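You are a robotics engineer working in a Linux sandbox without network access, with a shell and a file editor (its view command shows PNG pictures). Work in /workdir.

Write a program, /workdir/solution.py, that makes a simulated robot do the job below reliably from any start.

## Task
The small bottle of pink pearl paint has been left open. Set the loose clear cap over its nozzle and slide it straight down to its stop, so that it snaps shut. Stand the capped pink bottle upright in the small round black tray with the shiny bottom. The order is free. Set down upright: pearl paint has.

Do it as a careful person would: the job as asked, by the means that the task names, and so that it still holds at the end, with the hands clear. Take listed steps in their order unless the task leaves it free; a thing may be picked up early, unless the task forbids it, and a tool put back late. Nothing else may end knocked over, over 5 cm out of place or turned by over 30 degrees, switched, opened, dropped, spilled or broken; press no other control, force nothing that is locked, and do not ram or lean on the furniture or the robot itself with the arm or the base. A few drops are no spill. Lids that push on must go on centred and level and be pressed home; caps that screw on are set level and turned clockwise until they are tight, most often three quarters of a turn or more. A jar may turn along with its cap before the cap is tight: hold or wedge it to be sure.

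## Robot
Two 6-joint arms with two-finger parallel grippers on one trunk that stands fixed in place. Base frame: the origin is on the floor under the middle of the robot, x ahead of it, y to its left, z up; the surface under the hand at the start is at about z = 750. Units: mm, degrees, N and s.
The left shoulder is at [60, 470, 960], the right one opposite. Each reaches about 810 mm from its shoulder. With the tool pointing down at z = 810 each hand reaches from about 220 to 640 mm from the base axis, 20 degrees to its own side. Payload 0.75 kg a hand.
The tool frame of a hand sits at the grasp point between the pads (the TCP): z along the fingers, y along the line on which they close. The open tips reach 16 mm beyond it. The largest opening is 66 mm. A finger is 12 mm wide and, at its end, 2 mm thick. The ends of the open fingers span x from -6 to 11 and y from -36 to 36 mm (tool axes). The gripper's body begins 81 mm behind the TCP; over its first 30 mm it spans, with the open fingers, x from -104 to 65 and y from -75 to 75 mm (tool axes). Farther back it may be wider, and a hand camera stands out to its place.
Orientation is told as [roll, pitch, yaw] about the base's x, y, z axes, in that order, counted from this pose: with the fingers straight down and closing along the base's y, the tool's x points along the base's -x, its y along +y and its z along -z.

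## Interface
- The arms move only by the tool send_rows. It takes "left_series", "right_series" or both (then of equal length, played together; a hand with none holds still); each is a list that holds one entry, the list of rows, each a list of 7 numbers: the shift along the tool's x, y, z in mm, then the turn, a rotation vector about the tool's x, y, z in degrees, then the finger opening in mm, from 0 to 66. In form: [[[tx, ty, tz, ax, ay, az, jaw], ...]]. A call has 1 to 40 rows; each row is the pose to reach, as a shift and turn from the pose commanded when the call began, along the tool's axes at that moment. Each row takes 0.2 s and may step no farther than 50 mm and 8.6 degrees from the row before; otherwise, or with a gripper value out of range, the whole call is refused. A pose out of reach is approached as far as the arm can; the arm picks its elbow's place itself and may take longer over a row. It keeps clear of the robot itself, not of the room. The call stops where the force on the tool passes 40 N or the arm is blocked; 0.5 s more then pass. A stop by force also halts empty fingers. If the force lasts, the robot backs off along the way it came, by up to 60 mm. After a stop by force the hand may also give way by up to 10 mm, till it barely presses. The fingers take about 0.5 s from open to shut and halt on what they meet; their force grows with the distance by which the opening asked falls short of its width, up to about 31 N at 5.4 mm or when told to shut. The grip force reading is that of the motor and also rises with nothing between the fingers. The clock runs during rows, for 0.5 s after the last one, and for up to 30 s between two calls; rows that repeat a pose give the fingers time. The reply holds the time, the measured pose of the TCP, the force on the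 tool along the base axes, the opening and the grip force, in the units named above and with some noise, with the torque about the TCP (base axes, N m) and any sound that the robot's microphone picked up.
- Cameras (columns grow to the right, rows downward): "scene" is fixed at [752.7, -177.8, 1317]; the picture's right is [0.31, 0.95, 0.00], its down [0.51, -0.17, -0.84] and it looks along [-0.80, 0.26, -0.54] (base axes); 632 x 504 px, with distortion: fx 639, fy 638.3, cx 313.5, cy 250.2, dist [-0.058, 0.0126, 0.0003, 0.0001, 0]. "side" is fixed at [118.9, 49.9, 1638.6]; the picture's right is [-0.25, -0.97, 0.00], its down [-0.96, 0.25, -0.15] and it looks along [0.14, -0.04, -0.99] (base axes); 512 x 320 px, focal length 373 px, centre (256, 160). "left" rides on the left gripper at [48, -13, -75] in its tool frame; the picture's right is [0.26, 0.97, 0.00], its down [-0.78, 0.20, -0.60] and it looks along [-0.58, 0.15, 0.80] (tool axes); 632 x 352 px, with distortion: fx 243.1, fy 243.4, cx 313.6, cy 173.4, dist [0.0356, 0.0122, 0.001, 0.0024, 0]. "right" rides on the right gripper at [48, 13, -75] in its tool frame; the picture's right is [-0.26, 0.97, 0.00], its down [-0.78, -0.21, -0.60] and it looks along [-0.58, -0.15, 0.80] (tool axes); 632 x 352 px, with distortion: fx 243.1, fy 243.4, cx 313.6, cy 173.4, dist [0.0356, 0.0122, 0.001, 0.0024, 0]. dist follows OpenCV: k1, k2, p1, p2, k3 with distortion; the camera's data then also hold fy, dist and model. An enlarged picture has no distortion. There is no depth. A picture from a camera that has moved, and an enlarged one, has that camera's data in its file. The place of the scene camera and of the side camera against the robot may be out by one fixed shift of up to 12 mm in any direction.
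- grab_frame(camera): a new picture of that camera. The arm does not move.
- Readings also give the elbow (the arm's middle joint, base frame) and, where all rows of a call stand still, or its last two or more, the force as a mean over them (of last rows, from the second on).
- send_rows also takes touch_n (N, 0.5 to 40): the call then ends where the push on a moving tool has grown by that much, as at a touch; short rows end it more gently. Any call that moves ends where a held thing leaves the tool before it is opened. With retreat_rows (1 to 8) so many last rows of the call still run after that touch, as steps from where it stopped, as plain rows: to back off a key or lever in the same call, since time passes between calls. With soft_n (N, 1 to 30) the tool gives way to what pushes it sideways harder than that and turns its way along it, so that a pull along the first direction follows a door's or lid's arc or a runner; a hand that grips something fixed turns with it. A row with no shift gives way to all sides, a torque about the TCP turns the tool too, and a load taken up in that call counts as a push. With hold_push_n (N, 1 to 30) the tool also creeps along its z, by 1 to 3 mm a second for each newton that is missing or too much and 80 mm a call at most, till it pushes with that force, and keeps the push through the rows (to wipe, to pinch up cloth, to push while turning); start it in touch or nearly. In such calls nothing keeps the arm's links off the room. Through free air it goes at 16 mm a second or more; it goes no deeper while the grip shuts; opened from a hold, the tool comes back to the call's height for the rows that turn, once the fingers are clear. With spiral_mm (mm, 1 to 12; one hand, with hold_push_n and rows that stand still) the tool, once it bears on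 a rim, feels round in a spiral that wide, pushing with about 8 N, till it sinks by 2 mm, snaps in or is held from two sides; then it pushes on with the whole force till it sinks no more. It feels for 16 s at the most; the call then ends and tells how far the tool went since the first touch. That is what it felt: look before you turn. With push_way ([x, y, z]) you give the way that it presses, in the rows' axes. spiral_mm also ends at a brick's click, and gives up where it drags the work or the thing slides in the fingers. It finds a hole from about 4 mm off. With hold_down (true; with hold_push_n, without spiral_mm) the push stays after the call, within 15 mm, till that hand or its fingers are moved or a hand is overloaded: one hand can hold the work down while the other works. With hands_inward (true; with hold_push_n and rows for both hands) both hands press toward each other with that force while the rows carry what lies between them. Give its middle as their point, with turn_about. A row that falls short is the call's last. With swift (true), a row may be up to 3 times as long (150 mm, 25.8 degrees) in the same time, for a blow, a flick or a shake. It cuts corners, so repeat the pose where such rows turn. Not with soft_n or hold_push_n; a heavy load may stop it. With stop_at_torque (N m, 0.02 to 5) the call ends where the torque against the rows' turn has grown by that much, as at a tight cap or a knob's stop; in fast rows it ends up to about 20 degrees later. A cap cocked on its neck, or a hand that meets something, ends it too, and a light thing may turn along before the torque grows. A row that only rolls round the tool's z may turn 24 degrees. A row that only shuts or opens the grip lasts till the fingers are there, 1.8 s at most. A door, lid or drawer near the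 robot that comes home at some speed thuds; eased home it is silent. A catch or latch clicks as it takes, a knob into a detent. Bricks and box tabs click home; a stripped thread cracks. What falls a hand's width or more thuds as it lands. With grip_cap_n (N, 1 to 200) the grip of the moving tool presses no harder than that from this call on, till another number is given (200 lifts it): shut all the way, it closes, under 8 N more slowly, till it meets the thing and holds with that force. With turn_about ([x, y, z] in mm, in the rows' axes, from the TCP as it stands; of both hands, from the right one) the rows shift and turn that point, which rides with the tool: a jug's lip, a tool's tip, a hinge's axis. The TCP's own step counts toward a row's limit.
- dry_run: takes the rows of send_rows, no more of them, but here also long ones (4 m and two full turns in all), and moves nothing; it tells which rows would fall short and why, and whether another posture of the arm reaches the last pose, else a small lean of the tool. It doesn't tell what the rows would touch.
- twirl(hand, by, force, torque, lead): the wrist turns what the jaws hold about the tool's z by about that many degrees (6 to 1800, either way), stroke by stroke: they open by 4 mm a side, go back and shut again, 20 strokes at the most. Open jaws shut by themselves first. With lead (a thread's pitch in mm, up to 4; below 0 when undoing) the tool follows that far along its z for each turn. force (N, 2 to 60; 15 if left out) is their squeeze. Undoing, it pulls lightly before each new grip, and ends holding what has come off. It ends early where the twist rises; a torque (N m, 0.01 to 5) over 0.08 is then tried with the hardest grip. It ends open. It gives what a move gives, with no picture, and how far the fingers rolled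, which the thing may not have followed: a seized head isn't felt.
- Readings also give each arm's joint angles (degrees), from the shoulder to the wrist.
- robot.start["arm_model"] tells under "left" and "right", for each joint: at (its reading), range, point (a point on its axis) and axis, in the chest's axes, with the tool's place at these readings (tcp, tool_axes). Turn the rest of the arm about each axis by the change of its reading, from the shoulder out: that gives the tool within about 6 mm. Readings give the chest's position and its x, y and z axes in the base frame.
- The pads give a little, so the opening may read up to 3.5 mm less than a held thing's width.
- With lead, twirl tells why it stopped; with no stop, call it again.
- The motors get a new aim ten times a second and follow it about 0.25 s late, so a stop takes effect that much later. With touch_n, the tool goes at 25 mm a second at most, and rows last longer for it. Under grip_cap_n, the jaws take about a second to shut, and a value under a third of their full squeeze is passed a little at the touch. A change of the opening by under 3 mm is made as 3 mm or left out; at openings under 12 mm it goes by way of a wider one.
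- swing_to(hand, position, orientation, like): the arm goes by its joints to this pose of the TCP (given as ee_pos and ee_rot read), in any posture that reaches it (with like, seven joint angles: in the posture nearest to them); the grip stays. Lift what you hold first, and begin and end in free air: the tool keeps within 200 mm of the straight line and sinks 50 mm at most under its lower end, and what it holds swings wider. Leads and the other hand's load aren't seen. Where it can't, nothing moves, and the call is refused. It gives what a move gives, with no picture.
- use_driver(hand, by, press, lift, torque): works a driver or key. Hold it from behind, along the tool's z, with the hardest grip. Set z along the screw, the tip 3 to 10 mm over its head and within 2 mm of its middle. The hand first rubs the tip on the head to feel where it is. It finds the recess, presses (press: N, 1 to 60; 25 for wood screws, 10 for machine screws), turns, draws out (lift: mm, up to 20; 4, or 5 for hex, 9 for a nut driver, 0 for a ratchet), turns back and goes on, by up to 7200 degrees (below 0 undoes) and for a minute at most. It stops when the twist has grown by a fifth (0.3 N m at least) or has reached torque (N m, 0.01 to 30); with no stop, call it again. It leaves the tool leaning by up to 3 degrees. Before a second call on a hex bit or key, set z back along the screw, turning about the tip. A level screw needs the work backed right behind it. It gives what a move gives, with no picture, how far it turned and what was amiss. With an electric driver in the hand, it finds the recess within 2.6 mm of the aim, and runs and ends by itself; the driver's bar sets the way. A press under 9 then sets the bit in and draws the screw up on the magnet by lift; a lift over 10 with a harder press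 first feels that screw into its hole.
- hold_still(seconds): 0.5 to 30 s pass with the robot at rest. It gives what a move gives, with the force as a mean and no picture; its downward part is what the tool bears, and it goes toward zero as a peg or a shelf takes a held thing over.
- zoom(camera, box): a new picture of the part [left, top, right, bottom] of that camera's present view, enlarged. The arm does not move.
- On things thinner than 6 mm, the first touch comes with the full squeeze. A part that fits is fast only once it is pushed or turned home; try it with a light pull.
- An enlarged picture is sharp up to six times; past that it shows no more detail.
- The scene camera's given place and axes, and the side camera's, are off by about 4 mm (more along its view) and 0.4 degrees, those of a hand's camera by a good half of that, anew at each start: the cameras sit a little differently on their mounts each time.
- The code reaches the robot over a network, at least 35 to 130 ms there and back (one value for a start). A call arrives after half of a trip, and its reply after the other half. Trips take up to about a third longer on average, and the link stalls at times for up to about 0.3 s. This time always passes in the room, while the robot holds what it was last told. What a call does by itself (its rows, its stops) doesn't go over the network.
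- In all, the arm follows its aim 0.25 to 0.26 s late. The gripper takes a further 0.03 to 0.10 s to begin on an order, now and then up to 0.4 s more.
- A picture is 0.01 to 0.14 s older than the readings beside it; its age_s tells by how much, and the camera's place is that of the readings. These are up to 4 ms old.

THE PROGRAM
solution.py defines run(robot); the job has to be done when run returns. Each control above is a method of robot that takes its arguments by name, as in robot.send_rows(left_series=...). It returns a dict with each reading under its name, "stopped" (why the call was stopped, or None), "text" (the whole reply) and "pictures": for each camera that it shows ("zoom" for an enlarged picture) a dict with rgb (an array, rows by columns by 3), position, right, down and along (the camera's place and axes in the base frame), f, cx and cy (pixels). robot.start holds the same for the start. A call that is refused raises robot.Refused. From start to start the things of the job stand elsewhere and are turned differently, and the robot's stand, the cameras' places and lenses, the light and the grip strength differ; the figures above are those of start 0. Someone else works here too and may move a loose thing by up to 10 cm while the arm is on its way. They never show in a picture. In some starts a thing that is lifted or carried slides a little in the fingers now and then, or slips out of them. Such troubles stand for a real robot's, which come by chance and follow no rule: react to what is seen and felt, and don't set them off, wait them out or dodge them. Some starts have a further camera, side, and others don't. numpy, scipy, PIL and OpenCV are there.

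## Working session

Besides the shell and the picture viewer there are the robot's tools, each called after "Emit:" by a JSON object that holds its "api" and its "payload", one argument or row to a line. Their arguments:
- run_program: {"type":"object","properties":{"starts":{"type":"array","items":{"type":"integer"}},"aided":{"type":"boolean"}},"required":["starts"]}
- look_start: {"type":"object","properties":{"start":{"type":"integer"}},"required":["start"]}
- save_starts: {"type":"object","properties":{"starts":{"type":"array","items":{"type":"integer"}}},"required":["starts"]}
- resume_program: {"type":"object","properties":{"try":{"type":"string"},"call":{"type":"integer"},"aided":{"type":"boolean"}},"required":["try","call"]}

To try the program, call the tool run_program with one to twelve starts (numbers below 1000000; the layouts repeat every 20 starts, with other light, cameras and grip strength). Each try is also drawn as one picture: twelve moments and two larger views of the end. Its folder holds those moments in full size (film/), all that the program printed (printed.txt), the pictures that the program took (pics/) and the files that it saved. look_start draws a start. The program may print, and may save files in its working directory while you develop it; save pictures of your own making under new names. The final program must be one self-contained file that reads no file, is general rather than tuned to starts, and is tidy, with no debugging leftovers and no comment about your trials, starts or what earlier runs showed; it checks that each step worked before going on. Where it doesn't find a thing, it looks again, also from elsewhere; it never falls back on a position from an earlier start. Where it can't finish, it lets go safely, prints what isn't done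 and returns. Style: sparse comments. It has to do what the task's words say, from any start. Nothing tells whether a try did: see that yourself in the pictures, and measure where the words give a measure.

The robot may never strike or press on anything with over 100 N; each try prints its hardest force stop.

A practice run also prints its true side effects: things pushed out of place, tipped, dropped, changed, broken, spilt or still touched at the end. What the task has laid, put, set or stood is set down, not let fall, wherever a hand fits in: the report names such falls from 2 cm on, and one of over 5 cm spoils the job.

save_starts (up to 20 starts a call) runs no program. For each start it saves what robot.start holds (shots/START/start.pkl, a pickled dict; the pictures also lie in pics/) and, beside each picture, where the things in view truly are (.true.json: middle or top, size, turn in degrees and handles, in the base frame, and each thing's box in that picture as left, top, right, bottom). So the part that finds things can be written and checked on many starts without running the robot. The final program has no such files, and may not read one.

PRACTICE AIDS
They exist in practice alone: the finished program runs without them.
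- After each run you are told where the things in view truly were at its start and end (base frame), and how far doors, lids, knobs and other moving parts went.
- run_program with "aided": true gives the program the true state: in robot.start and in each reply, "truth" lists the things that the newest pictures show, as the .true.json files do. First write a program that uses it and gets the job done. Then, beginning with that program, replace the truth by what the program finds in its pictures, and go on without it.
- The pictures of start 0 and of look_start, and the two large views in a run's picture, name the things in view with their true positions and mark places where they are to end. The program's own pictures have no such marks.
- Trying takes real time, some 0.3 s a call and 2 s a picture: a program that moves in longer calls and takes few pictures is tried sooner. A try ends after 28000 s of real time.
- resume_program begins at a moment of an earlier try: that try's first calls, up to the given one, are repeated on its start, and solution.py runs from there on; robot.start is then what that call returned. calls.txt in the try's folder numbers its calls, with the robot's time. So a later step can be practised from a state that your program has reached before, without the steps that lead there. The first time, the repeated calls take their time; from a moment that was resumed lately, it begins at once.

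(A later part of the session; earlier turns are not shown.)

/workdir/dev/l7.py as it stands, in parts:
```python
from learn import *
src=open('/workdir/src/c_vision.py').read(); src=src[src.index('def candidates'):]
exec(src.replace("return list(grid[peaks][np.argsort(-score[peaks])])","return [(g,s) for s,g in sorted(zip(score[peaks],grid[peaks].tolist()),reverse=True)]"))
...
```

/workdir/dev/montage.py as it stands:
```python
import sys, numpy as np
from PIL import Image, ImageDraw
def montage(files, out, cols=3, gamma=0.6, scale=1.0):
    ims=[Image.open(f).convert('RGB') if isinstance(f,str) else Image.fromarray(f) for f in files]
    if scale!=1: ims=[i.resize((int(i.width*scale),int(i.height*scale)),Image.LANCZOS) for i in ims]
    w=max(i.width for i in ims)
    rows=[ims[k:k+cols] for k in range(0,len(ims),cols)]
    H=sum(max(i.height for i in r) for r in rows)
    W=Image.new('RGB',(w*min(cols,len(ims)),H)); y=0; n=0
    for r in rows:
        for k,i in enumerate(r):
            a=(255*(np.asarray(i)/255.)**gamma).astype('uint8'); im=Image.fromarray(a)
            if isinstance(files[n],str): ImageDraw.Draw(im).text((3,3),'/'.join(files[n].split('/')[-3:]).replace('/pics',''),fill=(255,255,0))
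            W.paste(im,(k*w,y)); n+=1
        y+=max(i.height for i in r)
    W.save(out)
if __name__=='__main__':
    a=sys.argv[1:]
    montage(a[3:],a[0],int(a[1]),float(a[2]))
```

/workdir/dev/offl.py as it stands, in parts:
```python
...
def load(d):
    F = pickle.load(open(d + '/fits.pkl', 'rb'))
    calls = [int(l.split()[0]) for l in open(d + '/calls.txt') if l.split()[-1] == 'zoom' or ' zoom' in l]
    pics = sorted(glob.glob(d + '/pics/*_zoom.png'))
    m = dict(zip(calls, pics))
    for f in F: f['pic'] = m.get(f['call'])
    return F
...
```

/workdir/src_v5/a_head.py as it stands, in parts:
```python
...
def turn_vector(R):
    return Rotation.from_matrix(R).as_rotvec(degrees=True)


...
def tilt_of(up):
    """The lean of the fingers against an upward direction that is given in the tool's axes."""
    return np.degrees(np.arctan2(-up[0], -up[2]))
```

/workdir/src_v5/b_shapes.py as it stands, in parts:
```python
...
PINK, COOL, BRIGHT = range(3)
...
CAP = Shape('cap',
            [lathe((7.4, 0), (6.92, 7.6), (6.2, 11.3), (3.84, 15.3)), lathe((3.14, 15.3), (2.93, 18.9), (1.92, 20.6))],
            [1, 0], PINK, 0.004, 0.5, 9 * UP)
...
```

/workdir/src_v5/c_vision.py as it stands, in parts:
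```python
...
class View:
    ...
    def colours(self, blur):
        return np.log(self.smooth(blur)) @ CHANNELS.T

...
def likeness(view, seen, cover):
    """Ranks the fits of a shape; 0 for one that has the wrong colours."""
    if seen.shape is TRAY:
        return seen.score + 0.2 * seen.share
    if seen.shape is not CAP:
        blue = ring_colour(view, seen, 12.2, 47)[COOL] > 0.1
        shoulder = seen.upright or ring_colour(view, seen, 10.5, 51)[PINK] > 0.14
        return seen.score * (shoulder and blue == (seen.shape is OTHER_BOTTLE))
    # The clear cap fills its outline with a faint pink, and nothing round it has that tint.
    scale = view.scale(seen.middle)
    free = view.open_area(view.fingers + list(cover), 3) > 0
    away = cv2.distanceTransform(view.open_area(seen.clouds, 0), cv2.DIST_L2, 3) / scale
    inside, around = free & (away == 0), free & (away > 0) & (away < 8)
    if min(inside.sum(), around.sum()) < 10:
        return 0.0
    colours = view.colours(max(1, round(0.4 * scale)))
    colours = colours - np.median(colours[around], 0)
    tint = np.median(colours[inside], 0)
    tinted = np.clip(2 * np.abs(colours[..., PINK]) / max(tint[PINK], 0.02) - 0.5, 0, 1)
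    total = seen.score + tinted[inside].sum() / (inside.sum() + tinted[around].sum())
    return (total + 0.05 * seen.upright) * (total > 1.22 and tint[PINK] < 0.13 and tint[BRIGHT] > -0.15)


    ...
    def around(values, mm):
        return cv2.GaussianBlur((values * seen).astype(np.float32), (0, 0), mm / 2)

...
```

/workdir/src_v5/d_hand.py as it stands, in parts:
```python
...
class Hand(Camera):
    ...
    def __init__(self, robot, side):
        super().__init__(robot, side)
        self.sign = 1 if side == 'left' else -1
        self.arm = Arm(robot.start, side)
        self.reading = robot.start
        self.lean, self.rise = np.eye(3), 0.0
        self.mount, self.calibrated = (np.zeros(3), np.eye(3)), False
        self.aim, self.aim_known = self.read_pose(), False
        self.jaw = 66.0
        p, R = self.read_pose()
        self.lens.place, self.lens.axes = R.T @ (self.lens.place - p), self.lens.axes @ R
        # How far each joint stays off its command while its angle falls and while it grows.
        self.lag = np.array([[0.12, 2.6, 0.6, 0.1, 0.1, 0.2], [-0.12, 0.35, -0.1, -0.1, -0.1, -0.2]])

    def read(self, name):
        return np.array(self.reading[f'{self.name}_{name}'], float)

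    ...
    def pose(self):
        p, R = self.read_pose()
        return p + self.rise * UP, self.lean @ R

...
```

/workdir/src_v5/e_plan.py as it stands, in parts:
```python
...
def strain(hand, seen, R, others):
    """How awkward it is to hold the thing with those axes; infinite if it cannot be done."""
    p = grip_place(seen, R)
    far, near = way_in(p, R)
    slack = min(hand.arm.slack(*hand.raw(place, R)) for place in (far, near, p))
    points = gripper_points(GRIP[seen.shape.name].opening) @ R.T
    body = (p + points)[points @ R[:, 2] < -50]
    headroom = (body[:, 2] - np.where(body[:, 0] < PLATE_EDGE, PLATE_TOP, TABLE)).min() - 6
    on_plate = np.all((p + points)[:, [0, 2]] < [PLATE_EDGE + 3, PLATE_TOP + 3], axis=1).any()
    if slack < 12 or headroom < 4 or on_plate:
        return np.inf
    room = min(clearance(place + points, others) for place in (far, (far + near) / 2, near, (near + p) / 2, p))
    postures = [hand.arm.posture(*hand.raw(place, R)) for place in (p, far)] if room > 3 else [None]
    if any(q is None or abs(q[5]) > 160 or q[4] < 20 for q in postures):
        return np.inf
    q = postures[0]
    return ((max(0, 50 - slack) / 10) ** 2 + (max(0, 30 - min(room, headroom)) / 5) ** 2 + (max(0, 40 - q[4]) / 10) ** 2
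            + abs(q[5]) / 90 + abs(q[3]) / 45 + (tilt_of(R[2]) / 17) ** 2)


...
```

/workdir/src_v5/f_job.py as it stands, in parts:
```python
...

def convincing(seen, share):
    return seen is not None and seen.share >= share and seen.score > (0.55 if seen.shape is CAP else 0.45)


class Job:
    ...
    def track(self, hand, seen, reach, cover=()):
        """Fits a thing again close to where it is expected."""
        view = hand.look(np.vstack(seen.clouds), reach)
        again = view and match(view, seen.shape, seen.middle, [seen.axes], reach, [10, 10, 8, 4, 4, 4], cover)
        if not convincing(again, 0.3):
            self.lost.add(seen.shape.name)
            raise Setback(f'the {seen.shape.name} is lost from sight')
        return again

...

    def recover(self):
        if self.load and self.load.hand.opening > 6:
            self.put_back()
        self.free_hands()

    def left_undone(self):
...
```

```bash
cd /workdir && python3 - <<'E'
import glob, re, numpy as np, pickle
rows = {}
for f in sorted(glob.glob('runs/02[5-9]*/log.txt')):
    best = {}
    for l in open(f):
        m = re.search(r'(\d+)   fit (\d+) (pink bottle|tray|blue bottle|fingers) (identify|kept|weigh_up|calibrate) ([-\d.]+) ([\d.]+) foot \[([^\]]*)\]', l)
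        if m:
            k = (m[3], 'held' if m[4] in ('kept', 'weigh_up') else m[4], m[1])
            v = (float(m[5]), float(m[6]), f[6:-8].replace('start', ''), int(m[2]), [int(float(x)) for x in m[7].split()])
            if k not in best or v > best[k]: best[k] = v
    for k, v in best.items(): rows.setdefault(k[:2], []).append(v)
for k, v in rows.items():
    if k[0] == 'blue bottle': continue
    v.sort(); print(k, len(v), np.percentile([x[0] for x in v], [1, 5, 25, 50])); print('   ', [x for x in v if x[0] > 0.3][:12])
R = pickle.load(open('dev/capstat3.pkl', 'rb'))
for r in R:
    t = np.median(r['inside'], 0) - np.median(r['around'], 0)
    if r['dist'] > 300 and t[1] > 0.1 and t[0] < 0.13 and t[2] > -0.15: print(r['run'], r['n'], round(r['score'], 2), t.round(2), int(r['far']))
E
```

```text
('fingers', 'calibrate') 70 [0.4414 0.5235 0.6325 0.74  ]
    [(0.4, 0.5, '28_124', 7, [-1, 0, 1]), (0.46, 0.5, '26_106', 1, [3, -1, -2]), (0.5, 0.5, '29_128', 9, [0, -2, -4]), (0.51, 0.5, '26_108', 9, [0, 0, 1]), (0.54, 0.5, '26_104', 7, [-3, 0, 0]), (0.55, 0.5, '28_122', 7, [0, 0, 0]), (0.55, 0.5, '28_126', 1, [2, 1, 0]), (0.56, 0.5, '27_114', 1, [0, 0, 3]), (0.58, 0.5, '26_103', 1, [-1, -1, 3]), (0.58, 0.5, '28_124', 1, [2, 4, 0]), (0.58, 0.5, '28_126', 7, [3, 0, -7]), (0.59, 0.5, '25_97', 8, [-1, 0, 0])]
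('pink bottle', 'identify') 290 [0.1289 0.5745 0.7    0.72  ]
    [(0.32, 0.83, '27_109', 33, [435, 109, 735]), (0.55, 1.0, '26_103', 29, [440, -130, 761]), (0.55, 1.0, '26_103', 52, [299, -95, 762]), (0.57, 0.92, '26_103', 50, [297, -90, 765]), (0.58, 0.78, '27_112', 33, [332, 106, 761]), (0.59, 0.37, '26_107', 54, [335, -117, 749]), (0.59, 0.89, '26_103', 31, [442, -136, 764]), (0.61, 0.25, '29_129', 13, [361, -39, 761]), (0.61, 0.92, '27_109', 31, [432, 80, 769]), (0.61, 1.0, '26_104', 29, [190, 42, 763]), (0.62, 0.98, '29_128', 100, [318, 63, 752]), (0.62, 1.0, '26_103', 66, [232, -33, 759])]
('tray', 'identify') 130 [0.6258 0.68   0.72   0.76  ]
    [(0.62, 0.38, '25_102', 83, [283, 202, 757]), (0.62, 1.0, '29_129', 60, [386, 101, 751]), (0.64, 0.62, '26_108', 69, [321, 65, 748]), (0.64, 0.75, '28_126', 36, [387, 10, 745]), (0.65, 0.75, '26_106', 45, [387, 10, 744]), (0.68, 0.5, '25_98', 51, [346, 107, 745]), (0.68, 0.5, '26_105', 6, [336, 186, 750]), (0.68, 0.5, '28_118', 38, [346, 106, 745]), (0.68, 0.5, '28_126', 33, [388, 9, 745]), (0.68, 0.75, '26_107', 86, [400, 25, 749]), (0.69, 0.5, '25_97', 3, [333, 108, 747]), (0.69, 0.5, '26_106', 42, [388, 9, 745])]
('pink bottle', 'held') 228 [0.5827 0.63   0.75   0.77  ]
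    [(0.54, 1.0, '26_103', 61, [332, -120, 794]), (0.56, 1.0, '26_103', 56, [300, -97, 786]), (0.58, 0.89, '27_109', 64, [288, 72, 768]), (0.59, 0.99, '26_103', 41, [371, -101, 794]), (0.59, 1.0, '27_114', 52, [358, 60, 801]), (0.6, 0.9, '27_109', 68, [340, 88, 764]), (0.6, 0.94, '27_109', 79, [397, 102, 774]), (0.62, 0.94, '27_109', 73, [396, 103, 770]), (0.62, 0.99, '26_103', 36, [446, -132, 794]), (0.62, 0.99, '26_103', 44, [297, -89, 795]), (0.62, 1.0, '27_114', 47, [348, 97, 786]), (0.63, 0.92, '26_105', 65, [333, 124, 775])]
024_start100 210 0.51 [0.06 0.19 0.46] 378
024_start95 115 0.66 [ 0.13  0.17 -0.03] 412
024_start98 56 0.54 [0.13 0.24 0.33] 930
024_start98 187 0.54 [0.12 0.24 0.31] 926
```

```bash
cd /workdir && python3 - <<'E'
def sub(f, a, b):
    s = open(f).read(); assert s.count(a) == 1, (f, a, s.count(a)); open(f, 'w').write(s.replace(a, b))
c = 'src/c_vision.py'
sub(c, "    if min(inside.sum(), around.sum()) < 10:\n", "    if min(inside.sum(), around.sum()) < 10 + 0.4 * (away == 0).sum():\n")
sub(c, "np.clip(2 * np.abs(colours[..., PINK]) / max", "np.clip(2 * colours[..., PINK] / max")
sub(c, "total > 1.22", "total > 1.33")
f = 'src/f_job.py'
sub(f, """def convincing(seen, share):
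    return seen is not None and seen.share >= share and seen.score > (0.55 if seen.shape is CAP else 0.45)""",
"""def convincing(seen, share, least=0.45):
    return seen is not None and seen.share >= share and seen.score > least + (0.1 if seen.shape is CAP else 0)""")
sub(f, "if not convincing(again, 0.3):", "if not convincing(again, 0.3, 0.35):")
sub(f, """    def recover(self):
""", """    def recover(self):
        for hand in self.hands:
            if hand.pose()[0][2] < 925:
                hand.failed_axes.append(hand.pose()[1])
""")
sub('src/d_hand.py', "        self.jaw = 66.0\n", "        self.jaw = 66.0\n        self.failed_axes = []\n")
e = 'src/e_plan.py'
sub(e, """    q = postures[0]
""", """    q = postures[0]
    failures = sum(np.linalg.norm(turn_vector(R @ axes.T)) < 35 for axes in hand.failed_axes)
""")
sub(e, "(tilt_of(R[2]) / 17) ** 2)", "(tilt_of(R[2]) / 17) ** 2 + 1.5 * failures)")
E
python3 dev/likestat.py | head -20; ./hook.sh moved_cap moved_bottle moved_tray moved_bottle2 loose_cap; dev/lg.sh 029_start131 | grep -A32 "HOOK moved_tray" | grep -v "go [lr]" | head -5;  dev/lg.sh 029_start131 | grep -B14 -A3 "tray is no longer" | head -30
```

```text
True ('022_start87', 8) 5 0.00 False 760.0 9 0.62 [0.08 0.14 0.36]
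True ('023_start90', 124) 58 1.65 False 759.0 11 0.83 [0.08 0.15 0.75]
True ('023_start95', 84) 32 1.84 False 760.0 12 0.89 [0.09 0.17 0.87]
False ('024_start95', 203) 96 1.57 True 760.0 62 0.74 [0.08 0.02 0.22]
True ('024_start96', 150) 59 1.68 False 759.0 7 0.81 [0.07 0.15 0.71]
False ('024_start97', 184) 65 1.64 False 755.0 47 0.74 [0.08 0.15 0.63]
True ('024_start97', 642) 240 1.64 False 759.0 5 0.81 [0.08 0.12 0.53]
1434 solution.py
 125.9 102 ## HOOK moved_tray
 125.9 102 ## shift tray [ 41.1 -47.    0. ]
 125.9 102 ## HOOK moved_bottle2
 125.9 102 ## shift pink bottle [ 44.9 -39.2   0. ]
 125.9 102 >> deliver cap [ 407. -112.  826.] bottle [ 407. -112.  791.] tray [325.  58. 756.]
 132.8 110   fit 46 pink bottle identify 0.72 1.00 foot [ 407.8 -112.7  750. ] axis [-0.3 -0.2 57.3]
 136.4 112 go r [ 394.6 -125.6  888. ] err [-0.3  0.1 -0. ] jaw 43.9  
 138.4 113 go r [ 400.3 -118.3  827.7] err [-1.8 -0.  -1.8] jaw 43.9  
 139.9 114 go r [ 402.3 -118.2  828.7] err [ 0.2  0.1 -0.8] jaw 43.9  
 139.9 115   fit 47 pink bottle track 0.65 1.00 foot [ 407.2 -113.1  749.3] axis [ 0.2 -0.  57.3]
 141.9 116 go r [ 406.9 -114.6  787.3] err [-0.5 -1.6 -0.9] jaw 43.9  
 143.3 117 go r [ 407.4 -113.2  787.5] err [-0.  -0.2 -0.7] jaw 43.9  
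 143.3 118   fit 48 pink bottle track 0.60 1.00 foot [ 407.7 -113.2  749.7] axis [ 0.1  0.  57.3]
 146.7 120 go r [ 407.7 -112.9  815.8] err [-0.1  0.  -2.1] jaw 23.9  
 146.7 121   fit 49 pink bottle kept 0.77 0.90 foot [ 407.4 -112.3  777.6] axis [-0.  -0.1 57.3]
 149.3 122 go r [387.8 -50.9 816.4] err [ 0.2 -0.3 -0.6] jaw 23.9  
 149.3 123   fit 50 pink bottle kept 0.79 0.89 foot [387.2 -50.3 778.7] axis [-0.1 -0.2 57.3]
 151.7 124 go r [367.   12.1 815.7] err [-0.7  0.5 -2. ] jaw 23.9  
 151.7 125   fit 51 pink bottle kept 0.78 0.89 foot [366.1  12.3 778. ] axis [-0.   0.  57.3]
 151.7 130 !! deliver Setback the tray is no longer where it was
 151.7 130 >> recover cap [366.  14. 855.] bottle [365.  14. 820.] tray [325.  58. 756.]
 151.7 130 >> put_back cap [366.  14. 855.] bottle [365.  14. 820.] tray [325.  58. 756.]
 154.8 131 go r [367.1  12.7 816.4] err [ 0.1  0.6 -1.3] jaw 23.9  
```

Emit:
{"api": "run_program", "payload": {
  "starts": [127,133,134,147],
  "aided": true
}}

```text
start 127: the program ran to its end; ended at 241 s after 206 calls; force stops 0; side effects: none; picture: runs/030_start127/film.png
truly, at the start (base frame, mm): pearl paint bottle middle [332.0, -155.0, 791.0], turned -144.0 degrees; paint tray top [402.0, 21.0, 752.0], turned -24.0 degrees; pearl paint cap middle [410.0, 200.0, 826.0], turned -90.0 degrees; paint tray middle [402.0, 21.0, 756.0], turned -24.0 degrees; pearl paint bottle middle [410.0, 200.0, 791.0], turned -90.0 degrees; chiffon rosette middle [458.0, -331.0, 755.0]; chiffon rosette middle [467.0, -270.0, 755.0]; old card front middle [555.0, -415.0, 750.0], turned -94.0 degrees; pearl paint cap middle [370.0, -170.0, 760.0], turned -90.0 degrees; chiffon ribbon middle [462.0, -598.0, 750.0], its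 own corners [[434.0, -486.0, 750.0], [434.0, -708.0, 751.0], [484.0, -710.0, 750.0], [484.0, -488.0, 750.0]], 100% lying open; glitter glue cap middle [675.0, -305.0, 826.0], turned -102.0 degrees; paper pad middle [514.0, 246.0, 752.0], turned -109.0 degrees; left trim rosette middle [611.0, 49.0, 760.0]; coloured pencil middle [628.0, -321.0, 753.0], turned -168.0 degrees; middle trim rosette middle [621.0, 13.0, 761.0]; card blank middle [620.0, -535.0, 750.0], turned -87.0 degrees
truly, at the end (base frame, mm): pearl paint bottle middle [403.0, 21.0, 793.0], turned -114.0 degrees; paint tray top [402.0, 21.0, 752.0], turned -24.0 degrees; pearl paint cap middle [410.0, 200.0, 826.0], turned -90.0 degrees; chiffon rosette middle [458.0, -331.0, 755.0]; pearl paint bottle middle [410.0, 200.0, 791.0], turned -90.0 degrees; chiffon rosette middle [467.0, -270.0, 755.0]; punch lever middle [568.0, 425.0, 806.0], turned to -0.0 degrees (shut 0.0, open 20.0); punch ram middle [565.0, 425.0, 786.0], slid to -0.0 (shut 0.0, open 16.0); card strip middle [505.0, 515.0, 750.0], turned -86.0 degrees; paper pad middle [514.0, 246.0, 752.0], turned -109.0 degrees; old card front middle [555.0, -415.0, 750.0], turned -94.0 degrees; circle punch middle [535.0, 405.0, 775.0], turned -90.0 degrees; chiffon ribbon middle [462.0, -598.0, 750.0], its own corners [[434.0, -486.0, 750.0], [434.0, -708.0, 751.0], [484.0, -710.0, 750.0], [484.0, -488.0, 750.0]], 100% lying open; card kit pack middle [562.0, 271.0, 756.0], turned -109.0 degrees; pearl paint cap middle [403.0, 21.0, 827.0], turned -165.0 degrees; coloured pencil middle [628.0, -321.0, 753.0], turned -168.0 degrees
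truly, parts that move: punch lever turns from 0 (shut) to 20 (open) degrees: -0 at the start, -0 to -0 on the way, -0 at the end; punch ram slides from 0 (shut) to 16 (open) mm: -0 at the start, -0 to -0 on the way, -0 at the end; front flap turns from 0 (shut) to 175 (open) degrees: -0 at the start, -0 to -0 on the way, -0 at the end
HOOK moved_cap
HOOK moved_bottle
HOOK loose_cap
Setback: the cap has slipped out.
HOOK moved_tray
HOOK moved_bottle2
Setback: the right hand cannot get to the new place.
The pink bottle stands capped in the tray.

start 133: the program ran to its end; ended at 397 s after 286 calls; force stops 0; side effects: none; picture: runs/030_start133/film.png
truly, at the start (base frame, mm): pearl paint bottle middle [265.0, 7.0, 791.0], turned 105.0 degrees; paint tray top [317.0, 139.0, 752.0], turned 75.0 degrees; pearl paint cap middle [320.0, -70.0, 760.0], turned -90.0 degrees; chiffon rosette middle [416.0, -170.0, 755.0]; chiffon rosette middle [408.0, -231.0, 755.0]; pearl paint cap middle [360.0, 300.0, 826.0], turned -90.0 degrees; paint tray middle [317.0, 139.0, 756.0], turned 75.0 degrees; pearl paint bottle middle [360.0, 300.0, 791.0], turned -90.0 degrees; sealed kraft envelope middle [559.0, -11.0, 750.0], turned -92.0 degrees; sunflower card middle [558.0, 1.0, 751.0], turned -92.0 degrees; glitter glue cap middle [625.0, -205.0, 826.0], turned -102.0 degrees; old card front middle [505.0, -315.0, 750.0], turned -94.0 degrees; coloured pencil middle [578.0, -221.0, 753.0], turned -168.0 degrees; glitter glue bottle middle [625.0, -205.0, 791.0], turned -102.0 degrees; right trim rosette middle [583.0, 75.0, 762.0]; middle trim rosette middle [571.0, 113.0, 761.0]
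truly, at the end (base frame, mm): pearl paint bottle middle [318.0, 135.0, 793.0], turned 45.0 degrees; paint tray top [317.0, 139.0, 752.0], turned 75.0 degrees; pearl paint cap middle [360.0, 300.0, 826.0], turned -90.0 degrees; pearl paint bottle middle [360.0, 300.0, 791.0], turned -90.0 degrees; paper pad middle [464.0, 346.0, 752.0], turned -110.0 degrees; chiffon ribbon middle [412.0, -498.0, 750.0], its own corners [[384.0, -386.0, 750.0], [384.0, -608.0, 751.0], [434.0, -611.0, 750.0], [434.0, -388.0, 750.0]], 100% lying open; pearl paint cap middle [318.0, 135.0, 827.0], turned 53.0 degrees; chiffon rosette middle [408.0, -231.0, 755.0]; card kit pack middle [512.0, 371.0, 756.0], turned -110.0 degrees; punch lever middle [518.0, 525.0, 806.0], turned to -0.0 degrees (shut 0.0, open 20.0); old card front middle [505.0, -315.0, 750.0], turned -94.0 degrees; punch ram middle [515.0, 525.0, 786.0], slid to -0.0 (shut 0.0, open 16.0); paint tray middle [317.0, 139.0, 756.0], turned 75.0 degrees; chiffon rosette middle [416.0, -170.0, 755.0]; circle punch middle [485.0, 505.0, 775.0], turned -90.0 degrees; crumpled paper scrap middle [469.0, -600.0, 761.0]
truly, parts that move: punch lever turns from 0 (shut) to 20 (open) degrees: -0 at the start, -0 to -0 on the way, -0 at the end; punch ram slides from 0 (shut) to 16 (open) mm: -0 at the start, -0 to -0 on the way, -0 at the end; front flap turns from 0 (shut) to 175 (open) degrees: -0 at the start, -0 to -0 on the way, -0 at the end
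HOOK moved_cap
HOOK moved_bottle
HOOK loose_cap
Setback: the cap has slipped out.
HOOK moved_tray
HOOK moved_bottle2
Setback: the pink bottle has shifted in the fingers.
Setback: the pink bottle did not touch down where it should.
Setback: the pink bottle did not touch down where it should.
Setback: the left arm does not follow.
Setback: the left arm does not follow.
Setback: the pink bottle did not touch down where it should.
Setback: the pink bottle did not touch down where it should.
Setback: the left arm does not follow.
Setback: a place is beyond the reach of the left arm.
The pink bottle stands capped in the tray.

start 134: the program ran to its end; ended at 198 s after 170 calls; force stops 0; side effects: none; picture: runs/030_start134/film.png
truly, at the start (base frame, mm): pearl paint bottle middle [260.0, -41.0, 791.0], turned -37.0 degrees; paint tray top [273.0, 85.0, 752.0], turned 63.0 degrees; pearl paint cap middle [410.0, 300.0, 826.0], turned -90.0 degrees; pearl paint bottle middle [410.0, 300.0, 791.0], turned -90.0 degrees; paint tray middle [273.0, 85.0, 756.0], turned 63.0 degrees; pearl paint cap middle [370.0, -70.0, 760.0], turned -90.0 degrees; paper pad middle [514.0, 346.0, 752.0], turned -109.0 degrees; chiffon rosette middle [467.0, -170.0, 755.0]; left trim rosette middle [611.0, 149.0, 760.0]; chiffon rosette middle [458.0, -231.0, 755.0]; middle trim rosette middle [621.0, 113.0, 761.0]; right trim rosette middle [633.0, 76.0, 762.0]; card kit pack middle [562.0, 371.0, 756.0], turned -109.0 degrees; sunflower card middle [608.0, 1.0, 751.0], turned -92.0 degrees; front flap middle [672.0, 134.0, 760.0], turned to -0.0 degrees (shut 0.0, open 175.0); chipboard tag middle [660.0, 277.0, 756.0], turned -90.0 degrees
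truly, at the end (base frame, mm): pearl paint bottle middle [274.0, 84.0, 793.0], turned -46.0 degrees; paint tray top [273.0, 85.0, 752.0], turned 63.0 degrees; pearl paint cap middle [410.0, 300.0, 826.0], turned -90.0 degrees; pearl paint bottle middle [410.0, 300.0, 791.0], turned -90.0 degrees; chiffon ribbon middle [462.0, -498.0, 750.0], its own corners [[434.0, -386.0, 750.0], [434.0, -608.0, 751.0], [484.0, -610.0, 750.0], [484.0, -388.0, 750.0]], 100% lying open; chiffon rosette middle [458.0, -231.0, 755.0]; paper pad middle [514.0, 346.0, 752.0], turned -109.0 degrees; pearl paint cap middle [274.0, 84.0, 827.0], turned -75.0 degrees; card kit pack middle [562.0, 371.0, 756.0], turned -109.0 degrees; chiffon rosette middle [467.0, -170.0, 755.0]; old card front middle [555.0, -315.0, 750.0], turned -94.0 degrees; punch lever middle [568.0, 525.0, 806.0], turned to -0.0 degrees (shut 0.0, open 20.0); paint tray middle [273.0, 85.0, 756.0], turned 63.0 degrees; circle punch middle [535.0, 505.0, 775.0], turned -90.0 degrees; card strip middle [505.0, 615.0, 750.0], turned -86.0 degrees; rubber stamp middle [580.0, -560.0, 763.0], turned -95.0 degrees
truly, parts that move: front flap turns from 0 (shut) to 175 (open) degrees: -0 at the start, -0 to -0 on the way, -0 at the end; punch lever turns from 0 (shut) to 20 (open) degrees: -0 at the start, -0 to -0 on the way, -0 at the end
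HOOK moved_cap
HOOK moved_bottle
HOOK loose_cap
Setback: the cap has slipped out.
HOOK moved_tray
HOOK moved_bottle2
The pink bottle stands capped in the tray.

start 147: the program ran to its end; ended at 265 s after 211 calls; force stops 0; side effects: none; picture: runs/030_start147/film.png
truly, at the start (base frame, mm): pearl paint bottle middle [332.0, -155.0, 791.0], turned -144.0 degrees; paint tray top [402.0, 21.0, 752.0], turned -24.0 degrees; paint tray middle [402.0, 21.0, 756.0], turned -24.0 degrees; pearl paint cap middle [410.0, 200.0, 826.0], turned -90.0 degrees; pearl paint cap middle [370.0, -170.0, 760.0], turned -90.0 degrees; pearl paint bottle middle [410.0, 200.0, 791.0], turned -90.0 degrees; chiffon rosette middle [458.0, -331.0, 755.0]; chiffon rosette middle [466.0, -270.0, 755.0]; left trim rosette middle [611.0, 49.0, 760.0]; old card front middle [555.0, -415.0, 750.0], turned -94.0 degrees; middle trim rosette middle [621.0, 13.0, 761.0]; right trim rosette middle [633.0, -25.0, 762.0]; sunflower card middle [608.0, -99.0, 751.0], turned -92.0 degrees; sealed kraft envelope middle [609.0, -111.0, 750.0], turned -92.0 degrees; paper pad middle [514.0, 246.0, 752.0], turned -110.0 degrees; chiffon ribbon middle [462.0, -598.0, 750.0], its own corners [[434.0, -486.0, 750.0], [434.0, -708.0, 751.0], [484.0, -711.0, 750.0], [484.0, -488.0, 750.0]], 100% lying open
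truly, at the end (base frame, mm): pearl paint bottle middle [403.0, 23.0, 793.0], turned -99.0 degrees; paint tray top [402.0, 21.0, 752.0], turned -24.0 degrees; pearl paint cap middle [410.0, 200.0, 826.0], turned -90.0 degrees; chiffon rosette middle [458.0, -331.0, 755.0]; pearl paint bottle middle [410.0, 200.0, 791.0], turned -90.0 degrees; chiffon rosette middle [466.0, -270.0, 755.0]; punch lever middle [568.0, 425.0, 806.0], turned to -0.0 degrees (shut 0.0, open 20.0); card strip middle [505.0, 515.0, 750.0], turned -86.0 degrees; paper pad middle [514.0, 246.0, 752.0], turned -110.0 degrees; circle punch middle [535.0, 405.0, 775.0], turned -90.0 degrees; old card front middle [555.0, -415.0, 750.0], turned -94.0 degrees; chiffon ribbon middle [462.0, -598.0, 750.0], its own corners [[434.0, -486.0, 750.0], [434.0, -708.0, 751.0], [484.0, -711.0, 750.0], [484.0, -488.0, 750.0]], 100% lying open; card kit pack middle [562.0, 271.0, 756.0], turned -110.0 degrees; pearl paint cap middle [403.0, 23.0, 827.0], turned 111.0 degrees; coloured pencil middle [628.0, -321.0, 753.0], turned -168.0 degrees; glitter glue cap middle [675.0, -305.0, 826.0], turned -102.0 degrees
truly, parts that move: punch lever turns from 0 (shut) to 20 (open) degrees: -0 at the start, -0 to -0 on the way, -0 at the end; front flap turns from 0 (shut) to 175 (open) degrees: -0 at the start, -0 to -0 on the way, -0 at the end
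HOOK moved_cap
HOOK moved_bottle
HOOK loose_cap
Setback: the cap has slipped out.
HOOK moved_tray
HOOK moved_bottle2
Setback: the tray is no longer where it was.
The pink bottle stands capped in the tray.
```

```bash
cd /workdir && sed -n '/HOOK moved_tray/,$p' runs/030_start133/log.txt | grep -vE "weigh_up|>> (rearr|cap_b|let_go)|like " | sed -E 's/dq \[.*//' | cut -c1-165 | head -120
```

```text
 152.8 118 ## HOOK moved_tray
 152.8 118 ## shift tray [-71.6 -32.4   0. ]
 152.8 118 ## HOOK moved_bottle2
 152.8 118 ## shift pink bottle [  9.6 -57.4   0. ]
 152.8 118 >> deliver cap [264.   6. 826.] bottle [264.   6. 791.] tray [317. 139. 756.]
 152.8 118 >> pick cap [264.   6. 826.] bottle [264.   6. 791.] tray [317. 139. 756.]
 155.9 119 go l [269.5 -30.  886.4] err [ 0.1 -0.1 -1.6] F [-8.9 21.6 -0.4] jaw 65.9  
 155.9 121   fit 38 pink bottle identify 0.14 0.98 foot [263.   -8.3 742.3] axis [ 17.  -54.7  -0.9]
 155.9 121   fit 39 pink bottle identify 0.11 1.00 foot [284.3 -22.4 730.5] axis [-2.7 -0.3 57.2]
 155.9 124   fit 40 pink bottle identify 0.30 1.00 foot [259.4  -0.  759.5] axis [40.8 40.2 -1.8]
 155.9 124   fit 41 pink bottle identify 0.68 1.00 foot [258.7  -1.5 760.4] axis [ 0.2  0.3 57.3]
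 155.9 124 !! pick Replan 
 155.9 124 !! deliver Replan 
 155.9 124 >> deliver cap [264.   6. 826.] bottle [264.   6. 791.] tray [317. 139. 756.]
 155.9 124 >> pick cap [264.   6. 826.] bottle [264.   6. 791.] tray [317. 139. 756.]
 159.7 125 go l [260.3  -2.7 887.3] err [ 0.7  0.5 -0.7] F [-9.7 20.6 -2.8] jaw 65.9  
 159.7 127   fit 42 pink bottle identify 0.21 1.00 foot [238.6 -30.4 753.1] axis [36.3 42.8 11.6]
 159.7 127   fit 43 pink bottle identify 0.62 1.00 foot [265.7  10.8 750.6] axis [-0.5  0.2 57.3]
 163.0 129 go l [265.1   8.4 887.7] err [-0.2 -1.  -0.3] F [ 10.1 -24.9  -0.8] jaw 44.0  
 165.0 130 go l [265.2   7.5 832.4] err [-0.1 -1.9  2.4] F [ 1.2 -5.5  5.4] jaw 44.0  
 166.5 131 go l [264.6  10.4 830. ] err [-0.7  1.  -0. ] F [-1.5  1.2  4. ] jaw 44.0  
 166.5 132   fit 44 pink bottle track 0.64 1.00 foot [265.4  11.1 749.3] axis [ 0.4 -0.2 57.3]
 168.4 133 go l [266.2   9.7 787.3] err [-0.6  0.7 -0.7] F [-9.2 17.9  3.7] jaw 44.0  
 169.8 134 go l [267.1   7.4 788.3] err [ 0.3 -1.6  0.3] F [-1.7  1.3 -4.4] jaw 44.0  
 171.1 135 go l [265.4  11.  786.8] err [-1.4  2.  -1.2] F [ 3.3 -8.8 -5.9] jaw 44.0  
 172.5 136 go l [266.4  10.2 786.8] err [-0.4  1.2 -1.2] F [-4.3 10.3 -1. ] jaw 44.0  
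 173.9 137 go l [266.3   9.2 787.1] err [-0.5  0.2 -0.9] F [-1.1  2.5  2.9] jaw 44.0  
 173.9 138   fit 45 pink bottle track 0.61 1.00 foot [266.   10.7 749.7] axis [-0.1  0.  57.3]
 175.6 139 >> carry cap [263.   6. 826.] bottle [263.   6. 791.] tray [317. 139. 756.]
 177.2 140 go l [264.9  11.8 817.4] err [-0.5  1.7 -0.4] F [-2.4  2.8 -3.7] jaw 17.8  
 177.2 141   fit 46 pink bottle kept -0.22 0.72 foot [262.4  14.2 777.7] axis [ 5.4 -5.9 56.7]
 177.2 141 !! carry Setback the pink bottle has shifted in the fingers
 177.2 141 !! deliver Setback the pink bottle has shifted in the fingers
 177.2 141 >> recover cap [262.   7. 827.] bottle [262.   7. 792.] tray [317. 139. 756.]
 177.2 141 >> put_back cap [262.   7. 827.] bottle [262.   7. 792.] tray [317. 139. 756.]
 177.2 141 >> carry cap [262.   7. 827.] bottle [262.   7. 792.] tray [317. 139. 756.]
 179.0 142 go l [265.4  10.9 821.3] err [ 0.5 -0.9  3.5] F [ 1.5 -4.3 -2.2] jaw 13.7  
 179.0 143   fit 51 pink bottle kept -0.51 0.61 foot [264.3  11.6 781.3] axis [ 2.5 -2.7 57.2]
 181.7 144 go l [263.9  13.2 821.7] err [0.6 0.2 0.5] F [-6.1 11.4  3.7] jaw 13.7  
 181.7 145   fit 56 pink bottle kept 0.63 0.63 foot [267.6  12.9 780. ] axis [ 1.2 -2.7 57.2]
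 181.7 145 >> set_down cap [261.   9. 827.] bottle [254.  11. 793.] tray [317. 139. 756.]
 183.4 146 go l [262.7  10.8 821.4] err [ 1.3 -2.1  8.8] F [ 11.7 -18.8   1.3] jaw 13.7  
 184.8 147 go l [264.3   9.7 821.1] err [ 2.9 -3.2 17.5] F [ 1.3 -0.1 22.6] jaw 14.1  
 186.2 148 go l [264.8   9.2 821. ] err [ 3.4 -3.7 17.4] F [-2.6  9.3 19.3] jaw 14.1  
 187.6 149 go l [264.7   9.1 821.1] err [ 3.3 -3.8 17.5] F [-5.6 15.4 18. ] jaw 13.7  
 188.9 150 go l [265.    8.8 821.1] err [ 3.6 -4.1 17.5] F [ 7.5 -7.4 22.6] jaw 13.7  
 190.3 151 go l [265.    8.7 821.1] err [ 3.6 -4.2 17.5] F [  7.6 -11.   23.8] jaw 13.7  
 191.7 152 go l [262.   12.9 821. ] err [ 0.6 -0.   1.4] F [-8.2 14.6  3.4] jaw 13.7 load 0.0 
 193.1 153 go l [261.8  13.1 821. ] err [0.4 0.2 1.5] F [-9.9 18.6  3.3] jaw 13.7 load 3.0 
 193.1 153 !! set_down Setback the pink bottle did not touch down where it should
 193.1 153 !! put_back Setback the pink bottle did not touch down where it should
 193.1 153 !! recover Setback the pink bottle did not touch down where it should
 193.1 153 >> recover cap [260.   9. 827.] bottle [252.  10. 793.] tray [317. 139. 756.]
 193.1 153 >> put_back cap [260.   9. 827.] bottle [252.  10. 793.] tray [317. 139. 756.]
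 193.1 153 >> carry cap [260.   9. 827.] bottle [252.  10. 793.] tray [317. 139. 756.]
 194.6 154 go l [261.5  13.9 821.4] err [-0.3  0.8 -0.1] F [ 1.4 -3.7 -6.4] jaw 13.7  
 194.6 155   fit 61 pink bottle kept 0.65 0.64 foot [265.8  12.6 781.7] axis [ 0.2 -1.2 57.3]
 199.5 156 go l [268.   14.2 820.2] err [-1.1 -0.2  0.5] F [-9.5 24.   2.2] jaw 13.7  
 199.5 157   fit 66 pink bottle kept 0.55 0.67 foot [263.8  10.1 781.7] axis [ 0.1  0.4 57.3]
 199.5 157 >> set_down cap [266.   9. 827.] bottle [269.  16. 793.] tray [317. 139. 756.]
 201.2 158 go l [270.3  11.5 819.9] err [ 0.2 -3.  10.3] F [-10.9  20.5  12.4] jaw 13.7  
 202.6 159 go l [270.3   9.7 820. ] err [ 0.2 -4.8 19.4] F [-3.7  2.8 25. ] jaw 14.1  
 203.9 160 go l [270.3   9.3 819.9] err [ 0.2 -5.2 19.3] F [  3.1 -13.2  28.1] jaw 14.1  
 205.3 161 go l [270.4   9.2 820. ] err [ 0.3 -5.3 19.4] F [-3.1  3.1 24.4] jaw 14.1  
 206.7 162 go l [271.9   6.9 820. ] err [ 1.8 -7.6 19.4] F [-3.9  5.8 22. ] jaw 14.1  
 208.1 163 go l [272.    7.1 820.1] err [ 1.9 -7.4 19.5] F [  2.7 -12.5  25.7] jaw 14.1  
 209.5 164 go l [270.3  13.6 820.3] err [ 0.2 -0.9  1.7] F [-9.  17.9  4.1] jaw 13.7 load 0.0 
 210.8 165 go l [270.3  13.8 820.3] err [ 0.2 -0.7  1.5] F [-2.1  1.6  8.8] jaw 13.7 load 3.0 
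 210.8 165 !! set_down Setback the pink bottle did not touch down where it should
 210.8 165 !! put_back Setback the pink bottle did not touch down where it should
 210.8 165 !! recover Setback the pink bottle did not touch down where it should
 210.8 165 >> recover cap [269.   8. 826.] bottle [271.  16. 793.] tray [317. 139. 756.]
 210.8 165 >> put_back cap [269.   8. 826.] bottle [271.  16. 793.] tray [317. 139. 756.]
 210.8 165 >> carry cap [269.   8. 826.] bottle [271.  16. 793.] tray [317. 139. 756.]
 212.3 166 go l [270.1  13.9 820.3] err [-0.2  0.1  0. ] F [ 1.9 -3.9 -0.2] jaw 13.7  
 212.3 167   fit 71 pink bottle kept 0.59 0.62 foot [266.8  10.2 785. ] axis [ 0.5  0.7 57.3]
 219.0 168 go l [264.1   8.6 820.1] err [ 2.5 -0.8  4.7] F [ 11.  -19.   -1.7] jaw 13.7  
 219.0 169   fit 76 pink bottle kept 0.68 0.60 foot [267.2   9.8 787.6] axis [-0.4 -0.8 57.3]
 219.0 169 >> set_down cap [261.   5. 826.] bottle [255.  -1. 793.] tray [317. 139. 756.]
 220.7 170 go l [265.8   2.8 820.2] err [ 2.8 -7.2 16.7] F [ 3.9 -7.8 24.1] jaw 14.1  
 222.2 171 go l [265.9   1.9 820.1] err [ 2.9 -8.1 25.6] F [ 2.7 -3.7 27.4] jaw 14.1  
 222.2 171 !! set_down Setback the left arm does not follow
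 222.2 171 !! put_back Setback the left arm does not follow
 222.2 171 !! recover Setback the left arm does not follow
 222.2 171 >> recover cap [262.  -3. 827.] bottle [257.  -9. 793.] tray [317. 139. 756.]
 222.2 171 >> put_back cap [262.  -3. 827.] bottle [257.  -9. 793.] tray [317. 139. 756.]
 223.2 172 >> carry cap [258.   5. 828.] bottle [253.  -1. 794.] tray [317. 139. 756.]
 224.7 173 go l [262.6   9.  821.5] err [ 0.7 -0.8  0.1] F [ 2.9 -3.9 -1.9] jaw 13.7  
 224.7 174   fit 81 pink bottle kept 0.64 0.58 foot [264.4   9.8 790.8] axis [ 0.8 -0.6 57.3]
 232.8 175 go l [267.5   6.4 819.1] err [-0.7 -4.2  8.4] F [-5.3 18.4  8.2] jaw 13.7  
 232.8 176   fit 86 pink bottle kept 0.55 0.56 foot [264.9   7.  792.3] axis [ 0.6  0.1 57.3]
 232.8 176 >> set_down cap [267.   0. 827.] bottle [272.   4. 793.] tray [317. 139. 756.]
 234.5 177 go l [273.5   6.6 818.4] err [ 5.2 -3.5 20.6] F [  4.2 -10.1  29.4] jaw 14.1  
 236.1 178 go l [275.8   3.4 818.2] err [ 7.5 -6.7 29.4] F [ 2.3 -3.8 35.3] jaw 14.1  
 236.1 178 !! set_down Setback the left arm does not follow
 236.1 178 !! put_back Setback the left arm does not follow
 236.1 178 !! recover Setback the left arm does not follow
 236.1 178 >> recover cap [277.  -4. 827.] bottle [279.   0. 792.] tray [317. 139. 756.]
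 236.1 178 >> put_back cap [277.  -4. 827.] bottle [279.   0. 792.] tray [317. 139. 756.]
 236.9 179 >> carry cap [275.   4. 828.] bottle [276.   9. 794.] tray [317. 139. 756.]
 238.5 180 go l [273.   10.7 820.7] err [ 0.3 -0.9  0.5] F [ 3.5 -9.7  0.5] jaw 13.7  
 238.5 181   fit 91 pink bottle kept 0.38 0.47 foot [271.3  11.6 800.4] axis [ 2.   0.6 57.3]
 249.2 183 go l [268.4   8.1 818. ] err [ 3.2 -0.4  5.2] F [  9.1 -17.1   0.1] jaw 13.7  
 249.2 184   fit 96 pink bottle kept 0.57 0.56 foot [268.1   8.5 783.7] axis [ 1.2  1.7 57.3]
 249.2 184 >> set_down cap [263.   0. 827.] bottle [266.  -5. 793.] tray [317. 139. 756.]
 251.0 185 go l [267.5   4.5 817.7] err [ 2.  -4.9 12.4] F [ 4.3 -5.7 21. ] jaw 14.1  
 252.4 186 go l [268.   -0.1 817.8] err [ 2.5 -9.5 21.5] F [-6.6 13.8 24.2] jaw 14.1  
 253.9 187 go l [268.2  -0.3 817.8] err [ 2.7 -9.7 21.5] F [ 2.5 -7.6 26.1] jaw 14.1  
 255.3 188 go l [268.3   0.1 817.8] err [ 2.8 -9.3 21.5] F [ 2.7 -8.9 25.8] jaw 14.1  
 256.7 189 go l [268.3   0.2 817.8] err [ 2.8 -9.2 21.5] F [ 0.6 -4.2 24.5] jaw 14.1  
 258.1 190 go l [268.5   0.4 817.8] err [ 3.  -9.  21.5] F [  4.5 -11.6  27.9] jaw 14.1  
 259.7 191 go l [265.9   9.3 818.4] err [ 0.4 -0.1  2.1] F [-2.3  3.7 -6.8] jaw 13.7 load 0.0 
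 261.1 192 go l [267.3   9.3 817.9] err [ 1.8 -0.1  1. ] F [  6.9 -10.8  16.3] jaw 13.7 load 3.0 
 262.5 193 go l [267.2   9.1 818. ] err [ 1.7 -0.3  1.6] F [-6.3 16.1  9.3] jaw 13.7 load 3.0 
 262.5 193 !! set_down Setback the pink bottle did not touch down where it should
 262.5 193 !! put_back Setback the pink bottle did not touch down where it should
 262.5 193 !! recover Setback the pink bottle did not touch down where it should
 262.5 193 >> recover cap [261.  -1. 827.] bottle [265.  -4. 793.] tray [317. 139. 756.]
 262.5 193 >> put_back cap [261.  -1. 827.] bottle [265.  -4. 793.] tray [317. 139. 756.]
 262.5 193 >> carry cap [261.  -1. 827.] bottle [265.  -4. 793.] tray [317. 139. 756.]
```

```bash
cd /workdir && python3 dev/montage.py pics/m.png 2 1 runs/030_start133/fit045.jpg runs/030_start133/fit050.jpg runs/030_start133/fit056.jpg runs/030_start133/fit055.jpg; grep -E "fit (4[6-9]|5[0-6]) " runs/030_start133/log.txt | cut -c1-140; grep -h "go .*jaw" runs/02[5-9]*/log.txt runs/03*/log.txt | grep -v load | python3 -c "
import sys,re,numpy as np
z=[float(re.search(r'err \[([^\]]*)\]',l)[1].split()[2]) for l in sys.stdin if 'err [' in l]
z=np.array(z); print(len(z), np.percentile(z,[0,1,50,95,99,99.5]), np.sort(z)[-45:])"
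```

```text
 177.2 141   fit 46 pink bottle kept -0.22 0.72 foot [262.4  14.2 777.7] axis [ 5.4 -5.9 56.7]
 177.2 141   fit 47 pink bottle weigh_up 0.40 0.56 foot [275.6  -2.5 777. ] axis [-6.5 19.5 53.5]
 177.2 141   fit 48 pink bottle weigh_up 0.44 0.63 foot [277.6  -4.9 769.6] axis [-6.1 16.5 54.5]
 177.2 141   fit 49 pink bottle weigh_up 0.33 0.78 foot [273.   -9.3 768.1] axis [-15.8  31.   45.5]
 177.2 141   fit 50 pink bottle weigh_up 0.32 0.84 foot [265.4  11.5 752.5] axis [-2.2  1.2 57.2]
 179.0 143   fit 51 pink bottle kept -0.51 0.61 foot [264.3  11.6 781.3] axis [ 2.5 -2.7 57.2]
 179.0 143   fit 52 pink bottle weigh_up 0.27 0.48 foot [274.   -0.4 784.5] axis [-7.1 22.2 52.3]
 179.0 143   fit 53 pink bottle weigh_up 0.63 0.60 foot [270.4  -0.7 782. ] axis [-6.7 11.5 55.7]
 179.0 143   fit 54 pink bottle weigh_up 0.51 0.72 foot [268.4   5.1 756.8] axis [-7.1 10.8 55.8]
 179.0 143   fit 55 pink bottle weigh_up 0.48 0.81 foot [274.  -10.4 760.4] axis [-14.3  30.3  46.5]
 181.7 145   fit 56 pink bottle kept 0.63 0.63 foot [267.6  12.9 780. ] axis [ 1.2 -2.7 57.2]
2316 [-36.4   -5.4   -0.1    3.    23.2   25.77] [19.4 19.4 19.5 20.6 20.7 21.1 21.5 21.5 21.5 21.5 21.5 21.7 22.5 22.9
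 23.  23.  23.1 23.1 23.2 23.2 23.2 23.2 23.4 23.4 23.4 23.6 23.7 23.8
 24.3 24.3 24.8 24.8 25.6 26.  27.  27.  27.9 29.4 33.9 33.9 34.5 35.1
 35.2 36.6 37.9]
```

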